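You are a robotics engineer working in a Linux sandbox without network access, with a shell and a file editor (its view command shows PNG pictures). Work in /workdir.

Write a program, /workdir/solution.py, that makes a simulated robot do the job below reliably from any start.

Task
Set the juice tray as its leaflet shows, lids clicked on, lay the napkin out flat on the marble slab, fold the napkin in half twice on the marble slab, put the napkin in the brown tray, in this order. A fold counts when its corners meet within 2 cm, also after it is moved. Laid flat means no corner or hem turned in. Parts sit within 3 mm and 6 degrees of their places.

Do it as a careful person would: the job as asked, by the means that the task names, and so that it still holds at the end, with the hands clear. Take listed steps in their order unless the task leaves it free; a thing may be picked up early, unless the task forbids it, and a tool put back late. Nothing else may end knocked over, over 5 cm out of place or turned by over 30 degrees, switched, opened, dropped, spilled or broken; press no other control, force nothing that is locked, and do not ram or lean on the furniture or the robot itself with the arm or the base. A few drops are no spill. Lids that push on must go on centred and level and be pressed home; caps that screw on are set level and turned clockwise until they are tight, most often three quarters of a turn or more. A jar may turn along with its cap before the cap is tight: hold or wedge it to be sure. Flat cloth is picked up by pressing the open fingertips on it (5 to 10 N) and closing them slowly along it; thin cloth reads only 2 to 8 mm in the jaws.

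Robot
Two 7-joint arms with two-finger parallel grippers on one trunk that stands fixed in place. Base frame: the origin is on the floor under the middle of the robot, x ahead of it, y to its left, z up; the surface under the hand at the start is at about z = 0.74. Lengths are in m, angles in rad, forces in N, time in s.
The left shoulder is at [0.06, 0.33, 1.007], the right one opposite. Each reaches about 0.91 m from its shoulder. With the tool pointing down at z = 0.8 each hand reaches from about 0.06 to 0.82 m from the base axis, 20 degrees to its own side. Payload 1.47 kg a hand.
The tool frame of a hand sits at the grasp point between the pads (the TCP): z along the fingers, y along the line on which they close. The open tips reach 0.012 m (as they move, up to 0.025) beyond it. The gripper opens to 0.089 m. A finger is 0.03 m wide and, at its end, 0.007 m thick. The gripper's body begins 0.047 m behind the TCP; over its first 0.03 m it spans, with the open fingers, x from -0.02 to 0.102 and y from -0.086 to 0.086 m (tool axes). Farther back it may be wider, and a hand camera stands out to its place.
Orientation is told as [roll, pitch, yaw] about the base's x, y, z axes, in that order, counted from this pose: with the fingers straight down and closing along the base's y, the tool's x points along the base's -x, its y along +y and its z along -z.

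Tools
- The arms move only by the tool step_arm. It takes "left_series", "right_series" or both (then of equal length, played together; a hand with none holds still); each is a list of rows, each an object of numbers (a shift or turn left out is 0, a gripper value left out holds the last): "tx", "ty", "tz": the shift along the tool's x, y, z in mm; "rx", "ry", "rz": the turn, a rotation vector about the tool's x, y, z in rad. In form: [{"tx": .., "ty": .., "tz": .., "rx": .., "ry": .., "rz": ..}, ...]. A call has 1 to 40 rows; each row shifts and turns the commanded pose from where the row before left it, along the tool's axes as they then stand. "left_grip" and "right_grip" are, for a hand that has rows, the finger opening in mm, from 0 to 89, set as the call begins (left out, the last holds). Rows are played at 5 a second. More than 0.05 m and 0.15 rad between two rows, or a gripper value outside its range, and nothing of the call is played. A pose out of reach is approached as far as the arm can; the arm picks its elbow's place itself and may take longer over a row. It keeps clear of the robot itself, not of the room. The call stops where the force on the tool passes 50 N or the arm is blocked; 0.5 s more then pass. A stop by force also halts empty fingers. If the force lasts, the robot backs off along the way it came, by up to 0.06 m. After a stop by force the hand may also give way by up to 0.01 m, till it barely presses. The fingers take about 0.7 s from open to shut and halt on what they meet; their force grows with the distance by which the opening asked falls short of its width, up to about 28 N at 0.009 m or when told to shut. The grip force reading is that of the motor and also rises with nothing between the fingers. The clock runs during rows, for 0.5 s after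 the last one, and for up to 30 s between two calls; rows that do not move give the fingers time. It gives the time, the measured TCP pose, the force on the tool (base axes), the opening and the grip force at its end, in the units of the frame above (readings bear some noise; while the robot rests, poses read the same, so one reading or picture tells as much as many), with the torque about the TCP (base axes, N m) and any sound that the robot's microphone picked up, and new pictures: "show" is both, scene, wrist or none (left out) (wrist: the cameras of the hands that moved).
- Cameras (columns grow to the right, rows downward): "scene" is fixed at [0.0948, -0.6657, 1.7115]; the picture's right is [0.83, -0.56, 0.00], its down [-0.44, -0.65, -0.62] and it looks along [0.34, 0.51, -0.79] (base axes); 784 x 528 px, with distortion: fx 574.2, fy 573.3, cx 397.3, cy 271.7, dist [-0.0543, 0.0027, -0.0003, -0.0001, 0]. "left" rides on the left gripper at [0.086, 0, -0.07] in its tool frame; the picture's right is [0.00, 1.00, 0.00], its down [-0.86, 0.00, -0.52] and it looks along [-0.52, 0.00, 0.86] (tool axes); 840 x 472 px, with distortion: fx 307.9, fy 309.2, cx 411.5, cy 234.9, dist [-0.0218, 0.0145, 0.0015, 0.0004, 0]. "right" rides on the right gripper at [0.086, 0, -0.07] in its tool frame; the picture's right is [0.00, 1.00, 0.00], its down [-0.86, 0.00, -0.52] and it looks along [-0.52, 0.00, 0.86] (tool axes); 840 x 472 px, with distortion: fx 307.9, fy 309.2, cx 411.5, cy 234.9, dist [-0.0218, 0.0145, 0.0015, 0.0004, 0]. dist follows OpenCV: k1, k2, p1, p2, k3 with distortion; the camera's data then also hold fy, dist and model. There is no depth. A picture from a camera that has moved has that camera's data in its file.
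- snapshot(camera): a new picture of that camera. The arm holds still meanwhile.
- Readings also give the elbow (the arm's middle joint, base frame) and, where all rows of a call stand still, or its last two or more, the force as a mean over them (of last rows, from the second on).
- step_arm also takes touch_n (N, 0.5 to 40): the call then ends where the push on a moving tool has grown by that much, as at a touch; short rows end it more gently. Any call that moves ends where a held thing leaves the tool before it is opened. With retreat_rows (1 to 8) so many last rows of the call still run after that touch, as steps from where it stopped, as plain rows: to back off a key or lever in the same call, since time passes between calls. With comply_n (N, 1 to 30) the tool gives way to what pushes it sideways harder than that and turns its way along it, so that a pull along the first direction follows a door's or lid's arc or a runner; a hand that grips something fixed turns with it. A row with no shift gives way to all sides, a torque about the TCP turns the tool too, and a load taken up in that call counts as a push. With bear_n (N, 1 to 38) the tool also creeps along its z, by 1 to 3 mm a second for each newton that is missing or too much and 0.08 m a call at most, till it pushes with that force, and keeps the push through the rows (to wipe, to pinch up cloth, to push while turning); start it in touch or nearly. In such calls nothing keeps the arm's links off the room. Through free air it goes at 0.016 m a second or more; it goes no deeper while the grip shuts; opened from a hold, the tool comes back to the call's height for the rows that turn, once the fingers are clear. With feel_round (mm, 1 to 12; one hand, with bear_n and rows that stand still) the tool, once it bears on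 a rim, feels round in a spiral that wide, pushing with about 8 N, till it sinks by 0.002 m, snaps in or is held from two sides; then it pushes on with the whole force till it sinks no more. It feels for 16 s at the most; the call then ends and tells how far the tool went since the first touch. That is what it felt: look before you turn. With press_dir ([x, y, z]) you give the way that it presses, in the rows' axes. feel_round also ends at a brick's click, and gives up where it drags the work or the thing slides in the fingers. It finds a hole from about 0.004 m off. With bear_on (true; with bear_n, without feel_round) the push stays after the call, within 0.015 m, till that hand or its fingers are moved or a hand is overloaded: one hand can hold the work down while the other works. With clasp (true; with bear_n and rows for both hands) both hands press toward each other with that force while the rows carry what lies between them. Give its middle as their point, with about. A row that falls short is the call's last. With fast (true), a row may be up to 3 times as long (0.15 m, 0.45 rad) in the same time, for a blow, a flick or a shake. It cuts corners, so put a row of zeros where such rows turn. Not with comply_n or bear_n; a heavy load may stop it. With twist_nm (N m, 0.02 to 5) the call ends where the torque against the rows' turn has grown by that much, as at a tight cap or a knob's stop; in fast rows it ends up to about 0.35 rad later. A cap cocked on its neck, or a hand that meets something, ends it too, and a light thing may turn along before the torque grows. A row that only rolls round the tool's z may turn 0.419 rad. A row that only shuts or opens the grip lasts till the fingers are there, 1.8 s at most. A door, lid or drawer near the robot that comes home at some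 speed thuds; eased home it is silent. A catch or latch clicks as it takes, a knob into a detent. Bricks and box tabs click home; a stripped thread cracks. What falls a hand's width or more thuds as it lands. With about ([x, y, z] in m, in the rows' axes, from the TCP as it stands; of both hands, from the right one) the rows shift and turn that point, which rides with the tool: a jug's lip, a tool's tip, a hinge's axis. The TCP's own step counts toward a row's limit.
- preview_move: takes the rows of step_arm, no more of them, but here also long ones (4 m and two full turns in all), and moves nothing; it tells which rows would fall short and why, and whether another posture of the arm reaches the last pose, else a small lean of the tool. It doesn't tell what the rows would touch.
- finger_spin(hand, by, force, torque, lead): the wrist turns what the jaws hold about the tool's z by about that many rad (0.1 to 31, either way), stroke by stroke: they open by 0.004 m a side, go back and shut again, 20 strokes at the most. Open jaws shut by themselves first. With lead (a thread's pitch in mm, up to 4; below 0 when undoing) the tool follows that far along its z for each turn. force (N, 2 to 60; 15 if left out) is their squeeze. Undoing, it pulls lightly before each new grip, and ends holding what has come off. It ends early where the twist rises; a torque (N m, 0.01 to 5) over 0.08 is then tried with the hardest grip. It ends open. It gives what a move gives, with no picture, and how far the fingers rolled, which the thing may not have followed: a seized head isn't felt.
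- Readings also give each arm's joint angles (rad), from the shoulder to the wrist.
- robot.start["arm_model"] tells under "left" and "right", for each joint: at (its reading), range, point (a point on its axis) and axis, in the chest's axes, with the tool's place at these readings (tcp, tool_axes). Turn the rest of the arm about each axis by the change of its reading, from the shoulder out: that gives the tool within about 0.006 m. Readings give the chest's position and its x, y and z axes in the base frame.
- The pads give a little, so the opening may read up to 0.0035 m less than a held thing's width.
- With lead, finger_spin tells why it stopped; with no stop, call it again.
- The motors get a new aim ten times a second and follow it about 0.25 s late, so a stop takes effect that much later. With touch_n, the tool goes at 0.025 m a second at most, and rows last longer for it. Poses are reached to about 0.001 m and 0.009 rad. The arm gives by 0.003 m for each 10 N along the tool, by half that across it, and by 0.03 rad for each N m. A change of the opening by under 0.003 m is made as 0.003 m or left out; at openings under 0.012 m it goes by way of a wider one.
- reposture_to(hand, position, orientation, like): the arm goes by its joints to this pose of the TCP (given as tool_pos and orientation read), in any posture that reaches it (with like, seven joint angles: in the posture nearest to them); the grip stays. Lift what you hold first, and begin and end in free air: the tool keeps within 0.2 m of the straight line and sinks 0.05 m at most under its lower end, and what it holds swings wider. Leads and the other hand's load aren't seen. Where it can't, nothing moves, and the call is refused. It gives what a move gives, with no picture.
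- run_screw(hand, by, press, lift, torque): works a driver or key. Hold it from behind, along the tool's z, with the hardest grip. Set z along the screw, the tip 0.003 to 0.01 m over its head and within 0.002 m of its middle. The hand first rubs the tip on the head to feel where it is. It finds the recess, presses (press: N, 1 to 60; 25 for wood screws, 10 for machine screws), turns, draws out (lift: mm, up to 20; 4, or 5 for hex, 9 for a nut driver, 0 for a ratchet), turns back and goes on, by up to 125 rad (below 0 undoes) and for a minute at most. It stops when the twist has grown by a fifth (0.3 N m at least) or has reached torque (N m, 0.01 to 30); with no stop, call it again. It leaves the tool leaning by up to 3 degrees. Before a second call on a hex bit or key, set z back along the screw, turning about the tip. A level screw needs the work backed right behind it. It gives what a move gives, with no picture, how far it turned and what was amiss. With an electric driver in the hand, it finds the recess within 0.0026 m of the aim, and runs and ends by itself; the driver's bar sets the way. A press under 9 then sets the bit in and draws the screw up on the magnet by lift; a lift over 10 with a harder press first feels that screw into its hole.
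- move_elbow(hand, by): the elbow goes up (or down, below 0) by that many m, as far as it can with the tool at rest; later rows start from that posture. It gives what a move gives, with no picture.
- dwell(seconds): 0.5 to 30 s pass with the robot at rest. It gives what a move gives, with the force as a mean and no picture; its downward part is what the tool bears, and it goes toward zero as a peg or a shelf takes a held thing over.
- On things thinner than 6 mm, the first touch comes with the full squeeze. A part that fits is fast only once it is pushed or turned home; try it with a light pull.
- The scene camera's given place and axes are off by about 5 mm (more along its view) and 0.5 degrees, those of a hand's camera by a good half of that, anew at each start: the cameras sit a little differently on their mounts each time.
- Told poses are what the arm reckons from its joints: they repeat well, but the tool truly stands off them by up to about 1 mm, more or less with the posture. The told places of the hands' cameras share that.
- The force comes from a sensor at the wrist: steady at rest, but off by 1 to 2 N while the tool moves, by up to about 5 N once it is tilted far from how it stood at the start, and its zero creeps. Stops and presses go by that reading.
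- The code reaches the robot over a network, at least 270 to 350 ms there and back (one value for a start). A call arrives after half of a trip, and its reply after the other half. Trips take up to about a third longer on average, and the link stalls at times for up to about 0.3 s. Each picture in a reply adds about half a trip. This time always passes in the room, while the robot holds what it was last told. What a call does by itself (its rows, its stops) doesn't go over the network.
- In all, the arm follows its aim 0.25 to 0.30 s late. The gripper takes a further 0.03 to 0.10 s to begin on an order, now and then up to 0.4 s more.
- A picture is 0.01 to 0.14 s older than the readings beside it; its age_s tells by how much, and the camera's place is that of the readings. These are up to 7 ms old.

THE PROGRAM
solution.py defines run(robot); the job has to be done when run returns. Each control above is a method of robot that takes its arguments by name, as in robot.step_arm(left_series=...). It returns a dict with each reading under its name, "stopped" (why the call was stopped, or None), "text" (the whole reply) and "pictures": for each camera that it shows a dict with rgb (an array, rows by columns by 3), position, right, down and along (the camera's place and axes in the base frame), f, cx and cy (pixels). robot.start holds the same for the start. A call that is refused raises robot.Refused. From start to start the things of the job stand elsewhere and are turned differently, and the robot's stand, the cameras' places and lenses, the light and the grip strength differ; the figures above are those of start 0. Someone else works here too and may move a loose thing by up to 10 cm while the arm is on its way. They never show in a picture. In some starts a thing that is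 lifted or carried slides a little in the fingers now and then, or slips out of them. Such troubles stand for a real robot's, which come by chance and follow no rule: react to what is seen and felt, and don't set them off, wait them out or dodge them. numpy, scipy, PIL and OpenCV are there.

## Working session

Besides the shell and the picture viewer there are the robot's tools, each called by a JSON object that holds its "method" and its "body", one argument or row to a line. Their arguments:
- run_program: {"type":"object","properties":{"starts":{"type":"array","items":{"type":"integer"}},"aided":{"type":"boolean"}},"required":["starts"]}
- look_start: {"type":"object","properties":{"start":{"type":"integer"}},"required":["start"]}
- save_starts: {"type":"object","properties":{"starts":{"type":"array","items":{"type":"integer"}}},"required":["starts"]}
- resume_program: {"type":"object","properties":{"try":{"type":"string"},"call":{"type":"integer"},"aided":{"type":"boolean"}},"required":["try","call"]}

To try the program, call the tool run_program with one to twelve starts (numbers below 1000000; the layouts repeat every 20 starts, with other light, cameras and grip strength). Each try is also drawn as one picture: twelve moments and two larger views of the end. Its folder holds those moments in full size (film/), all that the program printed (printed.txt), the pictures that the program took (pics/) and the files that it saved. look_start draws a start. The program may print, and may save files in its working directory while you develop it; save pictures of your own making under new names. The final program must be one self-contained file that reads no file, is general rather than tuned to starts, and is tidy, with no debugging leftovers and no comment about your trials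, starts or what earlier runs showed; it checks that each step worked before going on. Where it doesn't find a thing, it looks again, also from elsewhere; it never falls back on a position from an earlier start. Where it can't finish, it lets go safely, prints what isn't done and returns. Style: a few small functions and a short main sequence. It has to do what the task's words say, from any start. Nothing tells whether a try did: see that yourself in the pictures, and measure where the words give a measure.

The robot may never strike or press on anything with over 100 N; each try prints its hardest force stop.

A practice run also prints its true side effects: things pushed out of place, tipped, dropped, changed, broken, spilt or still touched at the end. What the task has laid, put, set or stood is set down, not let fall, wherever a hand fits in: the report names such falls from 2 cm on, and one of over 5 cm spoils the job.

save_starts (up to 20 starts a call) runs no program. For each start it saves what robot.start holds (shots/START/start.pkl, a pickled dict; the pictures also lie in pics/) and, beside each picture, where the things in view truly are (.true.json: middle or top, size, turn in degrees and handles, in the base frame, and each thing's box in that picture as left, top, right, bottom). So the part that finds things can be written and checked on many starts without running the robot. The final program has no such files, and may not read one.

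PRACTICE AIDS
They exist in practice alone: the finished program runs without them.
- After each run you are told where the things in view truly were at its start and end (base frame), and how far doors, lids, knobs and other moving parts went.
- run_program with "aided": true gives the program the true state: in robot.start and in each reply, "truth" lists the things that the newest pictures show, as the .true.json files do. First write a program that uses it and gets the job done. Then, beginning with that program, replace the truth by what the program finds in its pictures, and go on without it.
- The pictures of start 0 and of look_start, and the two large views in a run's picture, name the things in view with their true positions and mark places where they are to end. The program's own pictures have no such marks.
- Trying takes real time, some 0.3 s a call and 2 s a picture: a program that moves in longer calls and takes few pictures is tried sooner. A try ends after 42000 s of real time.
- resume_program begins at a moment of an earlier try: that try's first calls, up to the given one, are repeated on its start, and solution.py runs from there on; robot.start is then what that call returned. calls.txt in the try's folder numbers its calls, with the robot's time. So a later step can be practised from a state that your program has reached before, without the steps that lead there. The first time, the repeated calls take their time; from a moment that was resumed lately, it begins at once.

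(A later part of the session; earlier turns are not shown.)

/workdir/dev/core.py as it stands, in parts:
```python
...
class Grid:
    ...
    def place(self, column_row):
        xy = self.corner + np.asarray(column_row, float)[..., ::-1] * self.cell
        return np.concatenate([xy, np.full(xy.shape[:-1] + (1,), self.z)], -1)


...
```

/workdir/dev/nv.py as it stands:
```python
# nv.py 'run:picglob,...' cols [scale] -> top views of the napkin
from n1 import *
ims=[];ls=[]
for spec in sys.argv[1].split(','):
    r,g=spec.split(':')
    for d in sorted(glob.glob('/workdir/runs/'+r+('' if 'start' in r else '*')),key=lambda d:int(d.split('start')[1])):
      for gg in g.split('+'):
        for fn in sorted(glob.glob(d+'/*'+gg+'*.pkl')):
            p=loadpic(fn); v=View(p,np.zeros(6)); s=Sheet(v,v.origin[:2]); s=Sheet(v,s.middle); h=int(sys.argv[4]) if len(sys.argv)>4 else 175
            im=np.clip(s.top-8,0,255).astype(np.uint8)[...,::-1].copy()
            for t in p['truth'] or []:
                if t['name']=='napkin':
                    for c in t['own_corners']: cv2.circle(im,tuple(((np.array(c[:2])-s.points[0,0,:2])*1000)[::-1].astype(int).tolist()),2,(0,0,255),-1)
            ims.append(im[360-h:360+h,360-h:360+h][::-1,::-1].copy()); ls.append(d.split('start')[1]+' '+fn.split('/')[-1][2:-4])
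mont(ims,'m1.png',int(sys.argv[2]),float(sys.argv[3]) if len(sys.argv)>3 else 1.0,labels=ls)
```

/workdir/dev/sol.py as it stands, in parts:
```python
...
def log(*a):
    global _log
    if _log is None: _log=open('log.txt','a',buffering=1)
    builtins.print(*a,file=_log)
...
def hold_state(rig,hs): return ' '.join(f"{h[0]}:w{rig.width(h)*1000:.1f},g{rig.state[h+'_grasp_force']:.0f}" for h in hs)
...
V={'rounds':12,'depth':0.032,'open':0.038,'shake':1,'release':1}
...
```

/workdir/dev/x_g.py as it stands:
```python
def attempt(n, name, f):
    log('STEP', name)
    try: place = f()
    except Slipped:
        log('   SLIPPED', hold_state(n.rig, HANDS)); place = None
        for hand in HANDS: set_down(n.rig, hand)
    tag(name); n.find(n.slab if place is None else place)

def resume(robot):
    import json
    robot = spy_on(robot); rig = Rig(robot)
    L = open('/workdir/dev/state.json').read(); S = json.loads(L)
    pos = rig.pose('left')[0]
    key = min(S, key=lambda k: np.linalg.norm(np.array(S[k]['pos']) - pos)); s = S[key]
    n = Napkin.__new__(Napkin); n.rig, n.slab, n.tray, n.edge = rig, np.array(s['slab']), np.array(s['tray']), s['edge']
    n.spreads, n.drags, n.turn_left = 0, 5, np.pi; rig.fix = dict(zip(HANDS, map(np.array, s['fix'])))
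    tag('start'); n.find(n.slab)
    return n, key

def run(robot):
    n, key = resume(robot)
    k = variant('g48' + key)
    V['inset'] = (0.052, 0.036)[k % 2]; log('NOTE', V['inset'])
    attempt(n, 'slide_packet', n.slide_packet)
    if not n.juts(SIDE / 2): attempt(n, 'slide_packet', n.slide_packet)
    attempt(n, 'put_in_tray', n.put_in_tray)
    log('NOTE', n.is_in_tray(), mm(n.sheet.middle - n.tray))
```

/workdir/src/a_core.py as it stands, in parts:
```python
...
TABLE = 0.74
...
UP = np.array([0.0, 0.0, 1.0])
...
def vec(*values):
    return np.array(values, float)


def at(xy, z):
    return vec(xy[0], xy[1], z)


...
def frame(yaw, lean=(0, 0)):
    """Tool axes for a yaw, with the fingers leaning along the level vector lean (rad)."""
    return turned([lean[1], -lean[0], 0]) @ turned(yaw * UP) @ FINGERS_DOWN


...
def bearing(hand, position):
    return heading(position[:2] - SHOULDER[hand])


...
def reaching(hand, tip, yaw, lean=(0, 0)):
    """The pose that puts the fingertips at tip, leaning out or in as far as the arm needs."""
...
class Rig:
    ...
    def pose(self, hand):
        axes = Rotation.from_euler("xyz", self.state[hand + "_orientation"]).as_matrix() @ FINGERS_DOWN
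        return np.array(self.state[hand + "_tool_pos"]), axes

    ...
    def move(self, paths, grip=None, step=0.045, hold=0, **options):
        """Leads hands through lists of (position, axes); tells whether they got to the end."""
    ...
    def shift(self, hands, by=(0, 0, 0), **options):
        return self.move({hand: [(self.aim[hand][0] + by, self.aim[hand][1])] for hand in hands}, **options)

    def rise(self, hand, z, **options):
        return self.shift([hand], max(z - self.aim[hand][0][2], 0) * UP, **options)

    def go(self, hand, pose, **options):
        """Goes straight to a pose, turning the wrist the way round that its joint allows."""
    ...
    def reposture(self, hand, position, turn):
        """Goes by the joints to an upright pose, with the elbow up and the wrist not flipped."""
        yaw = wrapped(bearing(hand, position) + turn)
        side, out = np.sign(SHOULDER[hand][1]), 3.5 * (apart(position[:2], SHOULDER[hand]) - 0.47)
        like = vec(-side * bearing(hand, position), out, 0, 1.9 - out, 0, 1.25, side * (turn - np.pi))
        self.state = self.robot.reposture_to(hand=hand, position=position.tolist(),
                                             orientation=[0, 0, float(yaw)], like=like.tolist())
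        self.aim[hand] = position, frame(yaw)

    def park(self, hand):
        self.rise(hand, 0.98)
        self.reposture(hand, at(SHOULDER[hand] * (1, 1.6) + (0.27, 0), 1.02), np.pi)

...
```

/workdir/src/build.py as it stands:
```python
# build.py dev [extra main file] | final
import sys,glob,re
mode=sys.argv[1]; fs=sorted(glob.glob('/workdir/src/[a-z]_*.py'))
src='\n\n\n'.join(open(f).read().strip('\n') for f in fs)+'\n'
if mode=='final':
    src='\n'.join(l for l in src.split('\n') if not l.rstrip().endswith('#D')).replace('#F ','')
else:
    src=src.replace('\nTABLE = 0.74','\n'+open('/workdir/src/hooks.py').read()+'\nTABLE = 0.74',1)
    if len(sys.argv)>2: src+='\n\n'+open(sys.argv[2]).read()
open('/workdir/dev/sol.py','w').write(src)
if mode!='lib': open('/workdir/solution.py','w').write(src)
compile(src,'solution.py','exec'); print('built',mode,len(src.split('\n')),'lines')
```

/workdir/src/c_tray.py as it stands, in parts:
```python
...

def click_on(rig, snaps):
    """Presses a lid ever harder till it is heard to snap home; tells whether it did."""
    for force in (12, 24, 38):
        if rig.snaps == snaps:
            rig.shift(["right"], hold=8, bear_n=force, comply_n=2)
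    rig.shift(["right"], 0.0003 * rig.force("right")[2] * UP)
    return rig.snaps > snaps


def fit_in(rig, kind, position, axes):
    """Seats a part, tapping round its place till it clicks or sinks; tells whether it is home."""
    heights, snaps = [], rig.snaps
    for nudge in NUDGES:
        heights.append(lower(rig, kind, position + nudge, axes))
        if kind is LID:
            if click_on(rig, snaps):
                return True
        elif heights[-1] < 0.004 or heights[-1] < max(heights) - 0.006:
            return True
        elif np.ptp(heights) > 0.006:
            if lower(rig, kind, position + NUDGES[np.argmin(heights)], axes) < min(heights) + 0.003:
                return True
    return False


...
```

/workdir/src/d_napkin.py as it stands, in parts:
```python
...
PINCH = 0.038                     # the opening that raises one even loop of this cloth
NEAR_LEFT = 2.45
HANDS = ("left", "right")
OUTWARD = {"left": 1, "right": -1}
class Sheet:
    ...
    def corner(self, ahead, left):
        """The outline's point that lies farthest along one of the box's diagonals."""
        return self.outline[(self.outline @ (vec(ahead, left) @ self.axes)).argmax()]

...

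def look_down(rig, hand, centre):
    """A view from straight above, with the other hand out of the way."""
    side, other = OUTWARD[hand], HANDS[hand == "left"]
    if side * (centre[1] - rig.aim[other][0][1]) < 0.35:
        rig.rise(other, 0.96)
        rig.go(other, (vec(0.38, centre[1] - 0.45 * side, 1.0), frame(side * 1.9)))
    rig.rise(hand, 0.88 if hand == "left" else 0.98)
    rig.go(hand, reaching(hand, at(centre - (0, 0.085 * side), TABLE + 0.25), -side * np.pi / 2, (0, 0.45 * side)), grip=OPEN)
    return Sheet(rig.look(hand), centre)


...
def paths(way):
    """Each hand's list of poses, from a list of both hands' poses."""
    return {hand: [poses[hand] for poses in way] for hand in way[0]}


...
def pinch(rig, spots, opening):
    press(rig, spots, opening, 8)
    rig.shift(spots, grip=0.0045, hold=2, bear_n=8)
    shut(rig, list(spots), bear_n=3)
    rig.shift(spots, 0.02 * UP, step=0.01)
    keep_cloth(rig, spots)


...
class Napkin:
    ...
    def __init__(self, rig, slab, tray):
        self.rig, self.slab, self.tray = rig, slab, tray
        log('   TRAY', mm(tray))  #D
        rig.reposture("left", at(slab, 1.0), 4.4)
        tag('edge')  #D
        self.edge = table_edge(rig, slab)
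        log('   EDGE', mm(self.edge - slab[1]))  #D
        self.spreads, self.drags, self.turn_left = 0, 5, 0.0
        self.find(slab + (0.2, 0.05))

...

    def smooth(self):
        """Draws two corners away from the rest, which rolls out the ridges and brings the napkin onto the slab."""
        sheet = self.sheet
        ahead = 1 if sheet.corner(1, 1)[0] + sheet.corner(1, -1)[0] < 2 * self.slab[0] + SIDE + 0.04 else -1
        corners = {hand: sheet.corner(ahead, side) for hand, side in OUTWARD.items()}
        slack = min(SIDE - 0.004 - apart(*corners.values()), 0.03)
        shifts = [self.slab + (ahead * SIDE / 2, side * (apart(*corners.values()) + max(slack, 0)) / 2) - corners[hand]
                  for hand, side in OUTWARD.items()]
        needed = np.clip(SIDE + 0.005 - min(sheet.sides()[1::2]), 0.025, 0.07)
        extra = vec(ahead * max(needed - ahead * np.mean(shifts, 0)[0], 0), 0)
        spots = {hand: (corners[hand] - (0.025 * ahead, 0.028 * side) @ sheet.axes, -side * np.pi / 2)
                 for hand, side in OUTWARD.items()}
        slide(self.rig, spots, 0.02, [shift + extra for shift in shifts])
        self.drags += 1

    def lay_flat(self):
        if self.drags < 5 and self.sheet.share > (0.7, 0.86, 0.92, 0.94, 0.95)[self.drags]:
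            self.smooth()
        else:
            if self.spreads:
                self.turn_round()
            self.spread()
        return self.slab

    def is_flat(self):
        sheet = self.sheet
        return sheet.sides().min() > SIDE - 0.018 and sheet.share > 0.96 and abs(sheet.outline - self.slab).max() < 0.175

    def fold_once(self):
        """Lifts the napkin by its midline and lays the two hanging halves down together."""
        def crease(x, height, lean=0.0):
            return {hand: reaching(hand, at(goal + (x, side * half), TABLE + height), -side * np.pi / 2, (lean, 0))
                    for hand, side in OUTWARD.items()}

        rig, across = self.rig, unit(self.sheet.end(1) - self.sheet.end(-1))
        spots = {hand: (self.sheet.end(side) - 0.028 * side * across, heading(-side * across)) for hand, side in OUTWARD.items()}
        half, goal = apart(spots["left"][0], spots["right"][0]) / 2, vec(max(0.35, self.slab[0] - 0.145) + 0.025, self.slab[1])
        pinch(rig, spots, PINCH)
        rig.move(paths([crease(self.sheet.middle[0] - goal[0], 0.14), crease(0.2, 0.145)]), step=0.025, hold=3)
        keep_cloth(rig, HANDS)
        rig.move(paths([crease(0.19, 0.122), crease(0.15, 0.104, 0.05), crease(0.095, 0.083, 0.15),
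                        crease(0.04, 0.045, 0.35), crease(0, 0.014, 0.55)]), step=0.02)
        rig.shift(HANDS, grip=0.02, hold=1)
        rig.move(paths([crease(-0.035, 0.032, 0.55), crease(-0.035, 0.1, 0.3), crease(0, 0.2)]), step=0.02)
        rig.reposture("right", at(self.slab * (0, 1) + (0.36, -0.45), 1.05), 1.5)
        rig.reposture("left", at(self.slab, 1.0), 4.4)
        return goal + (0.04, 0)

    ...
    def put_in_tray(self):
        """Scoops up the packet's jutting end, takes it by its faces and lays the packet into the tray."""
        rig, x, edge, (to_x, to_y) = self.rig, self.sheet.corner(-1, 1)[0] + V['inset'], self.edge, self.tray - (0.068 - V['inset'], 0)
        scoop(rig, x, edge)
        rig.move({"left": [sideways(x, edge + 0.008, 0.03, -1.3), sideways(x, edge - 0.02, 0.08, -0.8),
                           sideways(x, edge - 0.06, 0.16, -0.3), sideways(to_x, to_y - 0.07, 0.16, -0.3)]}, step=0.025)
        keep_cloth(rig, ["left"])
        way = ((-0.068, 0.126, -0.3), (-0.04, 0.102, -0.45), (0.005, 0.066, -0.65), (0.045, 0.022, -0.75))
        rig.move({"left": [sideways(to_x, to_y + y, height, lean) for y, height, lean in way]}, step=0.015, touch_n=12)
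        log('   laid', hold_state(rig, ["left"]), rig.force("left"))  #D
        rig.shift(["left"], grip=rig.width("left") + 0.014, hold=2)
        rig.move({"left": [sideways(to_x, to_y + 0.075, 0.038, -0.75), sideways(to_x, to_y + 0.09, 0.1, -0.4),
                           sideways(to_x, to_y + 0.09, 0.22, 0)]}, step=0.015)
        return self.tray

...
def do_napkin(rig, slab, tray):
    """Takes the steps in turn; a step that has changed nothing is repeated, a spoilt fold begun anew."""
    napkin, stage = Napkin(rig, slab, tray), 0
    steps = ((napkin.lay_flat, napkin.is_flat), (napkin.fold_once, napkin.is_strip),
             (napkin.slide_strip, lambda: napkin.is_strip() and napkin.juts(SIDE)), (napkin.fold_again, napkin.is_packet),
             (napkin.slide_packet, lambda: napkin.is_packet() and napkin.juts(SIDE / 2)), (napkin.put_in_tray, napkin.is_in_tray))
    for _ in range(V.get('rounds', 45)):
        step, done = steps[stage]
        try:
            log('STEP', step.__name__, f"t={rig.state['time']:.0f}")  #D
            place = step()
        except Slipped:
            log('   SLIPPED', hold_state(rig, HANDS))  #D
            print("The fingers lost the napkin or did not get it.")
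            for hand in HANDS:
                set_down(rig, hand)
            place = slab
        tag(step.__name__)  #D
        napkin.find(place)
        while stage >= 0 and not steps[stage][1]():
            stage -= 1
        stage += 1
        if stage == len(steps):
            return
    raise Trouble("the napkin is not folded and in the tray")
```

```bash
cd /workdir; python - <<'E'
p='src/d_napkin.py'; s=open(p).read()
s=s.replace('''def look_down(rig, hand, centre):
    """A view from straight above, with the other hand out of the way."""
    side, other = OUTWARD[hand], HANDS[hand == "left"]
    if side * (centre[1] - rig.aim[other][0][1]) < 0.35:
        rig.rise(other, 0.96)
        rig.go(other, (vec(0.38, centre[1] - 0.45 * side, 1.0), frame(side * 1.9)))
    rig.rise(hand, 0.88 if hand == "left" else 0.98)
''','''def make_way(rig, hand, place):
    """Takes a hand aside, so that the other one can get to a place."""
    side = OUTWARD[hand]
    if side * (rig.aim[hand][0][1] - place[1]) < 0.35:
        rig.rise(hand, 0.96)
        rig.go(hand, (vec(0.38, place[1] + 0.45 * side, 1.0), frame(-side * 1.9)))


def look_down(rig, hand, centre):
    side = OUTWARD[hand]
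    make_way(rig, HANDS[side > 0], centre)
    rig.rise(hand, 0.88 if side > 0 else 0.98)
''')
s=s.replace("self.spreads, self.drags, self.turn_left = 0, 5, 0.0","self.spreads, self.drags, self.doubled, self.turn_left = 0, 5, False, 0.0")
s=s.replace('''    def smooth(self):''','''    def shake_out(self):
        """Lifts the napkin by its top layer, so that its folds fall open, and trails it onto the slab."""
        rig, spot = self.rig, self.sheet.centroid
        make_way(rig, "right", spot)
        rig.go("left", reaching("left", at(spot, 0.9), bearing("left", spot) + np.pi))
        pinch(rig, {"left": (spot, bearing("left", spot) + np.pi)}, PINCH)
        log('NOTE shake', hold_state(rig, ['left']))  #D
        rig.go("left", reaching("left", at(spot, TABLE + 0.3), bearing("left", spot) + np.pi), step=0.025)
        way = [reaching("left", at(self.slab + (x, 0), TABLE + height), np.pi) for x, height in
               ((0.14, 0.3), (0.13, 0.22), (0.06, 0.12), (-0.05, 0.015))]
        rig.go("left", way[0], step=0.025, hold=3)
        rig.move({"left": way[1:]}, step=0.025)
        rig.shift(["left"], grip=PINCH, hold=2)
        self.doubled = False

    def smooth(self):''')
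s=s.replace('''            self.smooth()
        else:
''','''            self.smooth()
        elif self.doubled or self.sheet.centroid[1] < self.slab[1] - 0.12:
            self.shake_out()
        else:
''')
s=s.replace('''        pinch(rig, spots, PINCH)
        rig.move(paths([crease(self.sheet''','''        pinch(rig, spots, PINCH)
        self.doubled = True
        rig.move(paths([crease(self.sheet''')
s=s.replace("self.sheet.corner(-1, 1)[0] + V['inset'], self.edge, self.tray - (0.068 - V['inset'], 0)","self.sheet.corner(-1, 1)[0] + 0.052, self.edge, self.tray - (0.012, 0)")
s=s.replace("V.get('rounds', 45)","40")
open(p,'w').write(s)
p='src/a_core.py'; s=open(p).read()
s=s.replace('''        self.state = self.robot.reposture_to(hand=hand, position=position.tolist(),
                                             orientation=[0, 0, float(yaw)], like=like.tolist())
        self.aim[hand] = position, frame(yaw)
''','''        try:
            self.state = self.robot.reposture_to(hand=hand, position=position.tolist(),
                                                 orientation=[0, 0, float(yaw)], like=like.tolist())
            self.aim[hand] = self.pose(hand) if self.state["stopped"] else (position, frame(yaw))
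        except self.robot.Refused:
            self.go(hand, (position, frame(yaw)))
''')
open(p,'w').write(s)
p='src/c_tray.py'; s=open(p).read()
s=s.replace('''def click_on(rig, snaps):
    """Presses a lid ever harder till it is heard to snap home; tells whether it did."""
    for force in (12, 24, 38):
        if rig.snaps == snaps:
            rig.shift(["right"], hold=8, bear_n=force, comply_n=2)
    rig.shift(["right"], 0.0003 * rig.force("right")[2] * UP)
''','''def click_on(rig, height, snaps):
    """Feels a lid off the cup's rim, then presses ever harder till it is heard to snap; tells whether it did."""
    if height > 0.0035:
        rig.shift(["right"], hold=2, bear_n=8, feel_round=5)
    for force in (12, 24, 38):
        if rig.snaps == snaps:
            rig.shift(["right"], hold=8, bear_n=force, comply_n=2)
    rig.shift(["right"], hold=6, bear_n=2)
''').replace("if click_on(rig, snaps):","if click_on(rig, heights[-1], snaps):")
open(p,'w').write(s)
p='dev/x_g.py'; s=open(p).read()
s=s[:s.index('def run(')]+'''def run(robot):
    n, key = resume(robot); n.doubled, n.spreads = True, 1
    for _ in range(5):
        if n.is_flat(): break
        attempt(n, 'lay_flat', n.lay_flat)
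'''
open(p,'w').write(s)
E
cat dev/sm.py; python src/build.py dev dev/x_g.py
```

```text
#!/usr/bin/env python
"""compact napkin summary: sm.py RUN [starts] [-n maxsteps]"""
import sys,re,glob
a=sys.argv[1:]; n=99
if '-n' in a: i=a.index('-n'); n=int(a[i+1]); a=a[:i]+a[i+2:]
run=a[0]; ds=sorted(glob.glob(f'/workdir/runs/{run}_start*'),key=lambda d:int(d.split('start')[1].split('_')[0]))
for d in ds:
    s=d.split('start')[1]
    if a[1:] and s not in a[1:]: continue
    try: L=open(d+'/log.txt').read().split('\n')
    except FileNotFoundError: print('==',s,'no log'); continue
    out=[];cur='';k=0;on=False;odd=0
    for l in L:
        if 'EDGE' in l: on=True
        if not on: continue
        if l.startswith('STEP'):
            out.append(cur+(f' !{odd}' if odd else '')); odd=0; k+=1
            if k>n: cur='...'; break
            cur=' '+l.split()[1][:12]
        elif 'SHEET' in l:
            m=re.search(r'SHEET (p\d+) (\S*) .*size (\S+) ang (\S+) area (\S+) sides (\S+) \|(.*)',l)
            t=re.sub(r'\[\[.*','',m[7]).replace('open ','o').replace('top ','h').strip()
            cur+=f" {m[1]} {m[5][:4]}"+(f" {m[3]}" if 'lay_flat' not in m[2] and m[2] not in('second','edge','turned') else f" {m[6]}" if float(m[5])>0.85 else '')+f" ({t})"
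        elif l.startswith('   corner'): p=l.split(); cur+=f" {p[1][0].upper()}{p[3]}"
        elif l.startswith('   hang'): cur+=' hang '+'/'.join(re.findall(r'w([\d.]+)',l))
        elif 'SLIPPED' in l: cur+=' SLIP'
        elif l.startswith('NOTE'): cur+=l[4:]
        elif 'out of reach' in l or 'stopped in' in l or 'REFUSED' in l: odd+=1
        elif 'Trouble' in l or 'Error' in l: cur+=' '+l[-60:]
    out.append(cur+(f' !{odd}' if odd else ''))
    print('==',s,'\n'.join(out))
built dev 1204 lines
```

{"method": "resume_program", "body": {
  "try": "047_start14",
  "call": 109,
  "aided": true
}}

```text
start 14: the program ran to its end; ended at 651 s after 173 calls; force stops 0; side effects: none; picture: runs/052_start14/film.png
truly, at the start (base frame, m): white spice shaker middle [0.311, -0.286, 0.767], turned 95.0 degrees; green juice cup middle [0.276, 0.044, 0.782], turned 133.0 degrees; steel straw middle [0.489, -0.339, 0.82], turned -71.0 degrees; orange juice cup middle [0.262, -0.05, 0.782], turned -130.0 degrees; steel straw middle [0.531, -0.325, 0.82], turned -71.0 degrees; green cup lid middle [0.217, -0.261, 0.754], turned -123.0 degrees; orange cup lid middle [0.267, -0.149, 0.754], turned -83.0 degrees; napkin middle [0.585, 0.291, 0.755], its own corners [[0.648, 0.351, 0.779], [0.697, 0.286, 0.741], [0.615, 0.174, 0.766], [0.469, 0.331, 0.741]], 41% lying open; marble slab top [0.365, 0.275, 0.74], turned -90.0 degrees; brown tray top [0.445, -0.035, 0.746], turned -90.0 degrees; leaflet middle [0.723, -0.054, 0.873], turned -81.0 degrees; steel straw holder middle [0.51, -0.332, 0.762], turned -71.0 degrees; brown tray middle [0.445, -0.09, 0.751], turned -90.0 degrees; red feed hopper middle [0.515, -0.425, 0.76], turned -90.0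 degrees; green pusher middle [0.42, -0.41, 0.781], turned -90.0 degrees; green froth sieve middle [0.34, -0.405, 0.752], turned -90.0 degrees
truly, at the end (base frame, m): white spice shaker middle [0.311, -0.286, 0.767], turned 95.0 degrees; green juice cup middle [0.276, 0.044, 0.782], turned 133.0 degrees; orange juice cup middle [0.262, -0.05, 0.782], turned -130.0 degrees; green cup lid middle [0.217, -0.261, 0.754], turned -123.0 degrees; orange cup lid middle [0.267, -0.149, 0.754], turned -83.0 degrees; napkin middle [0.267, 0.28, 0.747], its own corners [[0.317, 0.133, 0.741], [0.387, 0.357, 0.744], [0.23, 0.428, 0.742], [0.333, 0.204, 0.742]], 47% lying open; marble slab top [0.365, 0.275, 0.74], turned -90.0 degrees; brown tray top [0.445, -0.035, 0.746], turned -90.0 degrees; brown tray middle [0.445, -0.09, 0.751], turned -90.0 degrees; black pulp beaker middle [0.255, -0.372, 0.767], turned -90.0 degrees; green froth sieve middle [0.34, -0.405, 0.752], turned -90.0 degrees; clear shot beaker middle [0.255, -0.457, 0.767], turned -90.0 degrees; leaflet middle [0.723, -0.054, 0.873], turned -81.0 degrees; orange shaft seal middle [0.355, -0.485, 0.746], turned -90.0 degrees
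```

```bash
cd /workdir; cut -c1-170 runs/052*/log.txt | grep -v shut | head -30; cd dev; python nv.py 052:lay_flat+turned+second 4 1
```

```text
  [6] SHEET p2 start mid [419,329] size [140,139] ang -0.02 area 0.249 sides [134,132,135,137] | open 0.27 top 16 gap 12
STEP lay_flat
NOTE shake l:w2.3,g24
  [22] SHEET p3 lay_flat mid [372,293] size [230,132] ang 0.39 area 0.275 sides [37,217,63,224] | open 0.31 top 32 gaps [26,52]
STEP lay_flat
NOTE turn -1.45
  [30] SHEET p4 turned mid [426,281] size [134,223] ang 0.6 area 0.272 sides [205,45,215,74] | open 0.3 top 31 gaps [43,50]
   corner left [320,340] 0.2
  [44] SHEET p5 second mid [359,302] size [238,122] ang -0.7 area 0.259 sides [67,219,15,231] | open 0.26 top 65 [[322,256,23],[436,209,1],[463,230,3],[253,309,5]]
   corner right [436,209] 0.75
   hang l:w2.0,g26 r:w2.0,g22 [-0.3 -1.9 -0.1] [-0.6  1.5 -0.5]
  [64] SHEET p7 lay_flat mid [230,294] size [162,233] ang 0.56 area 0.282 sides [206,154,191,91] | open 0.34 top 42 [[228,300,1],[223,157,1],[348,266,1],[185,342,17]]
STEP lay_flat
NOTE turn 0.52
  [72] SHEET p8 turned mid [379,275] size [232,173] ang -0.62 area 0.339 sides [158,153,143,214] | open 0.39 top 35 [[307,244,1],[420,140,1],[500,290,1],[328,285,3]]
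   corner left [307,375] 0.6
  [82] SHEET p9 second mid [356,268] size [236,181] ang -0.17 area 0.375 sides [144,197,99,232] | open 0.4 top 67 [[235,261,1],[417,173,1],[489,297,1],[262,302,14]]
   corner right [417,173] 0.07
   hang l:w2.9,g28 r:w2.0,g28 [-0.2 -0.8 -0.5] [-0.4  0.8 -0.5]
  [100] SHEET p11 lay_flat mid [263,306] size [188,244] ang 0.38 area 0.322 sides [251,164,226,39] | open 0.38 top 37 [[259,334,1],[227,164,1],[386,222,1],[206,323,22]]
STEP lay_flat
NOTE turn 2.84
  [108] SHEET p12 turned mid [402,245] size [191,241] ang -0.07 area 0.347 sides [220,52,234,169] | open 0.38 top 35 [[400,218,1],[501,360,1],[328,374,1],[455,217,21]]
   corner left [331,371] 0.04
  [118] SHEET p13 second mid [332,261] size [146,208] ang 0.1 area 0.264 sides [196,65,185,144] | open 0.36 top 56 [[346,245,1],[374,423,1],[265,375,24],[397,271,21]]
   corner right [390,162] 0.13
   hang l:w2.0,g28 r:w2.0,g17 [ 0.  -0.1 -0.5] [-0.2 -0.1 -0.5]
  [135] SHEET p14 lay_flat mid [310,270] size [205,271] ang -0.28 area 0.646 sides [234,147,266,198] | open 0.67 top 30 [[376,160,1],[446,375,3],[251,418,8],[286,215,2]]
STEP lay_flat
NOTE turn 0.43
```

View /workdir/dev/m1.png

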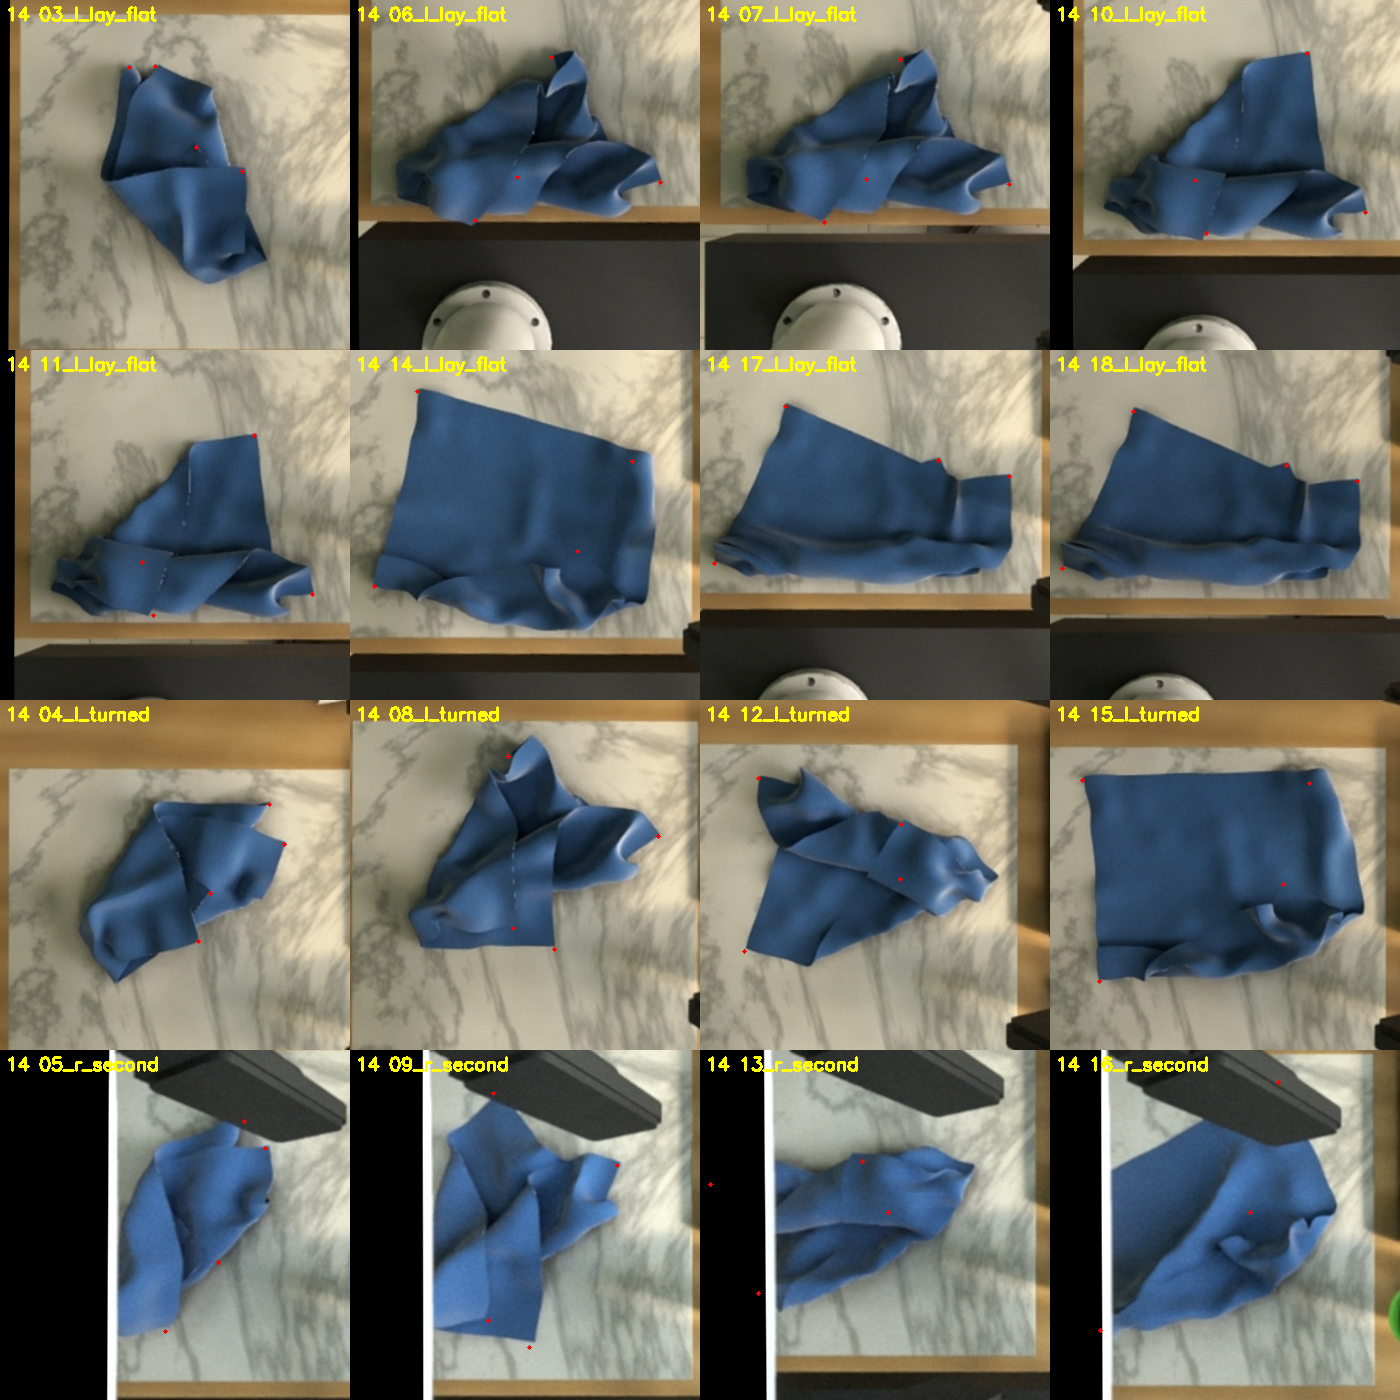

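```bash
cd /workdir; sed -i 's/    for _ in range(40):/    for _ in range(ROUNDS):/; s/^NEAR_LEFT = 2.45/NEAR_LEFT = 2.45\nROUNDS = 12/' src/d_napkin.py; python src/build.py dev
```

```text
built dev 1179 lines
```

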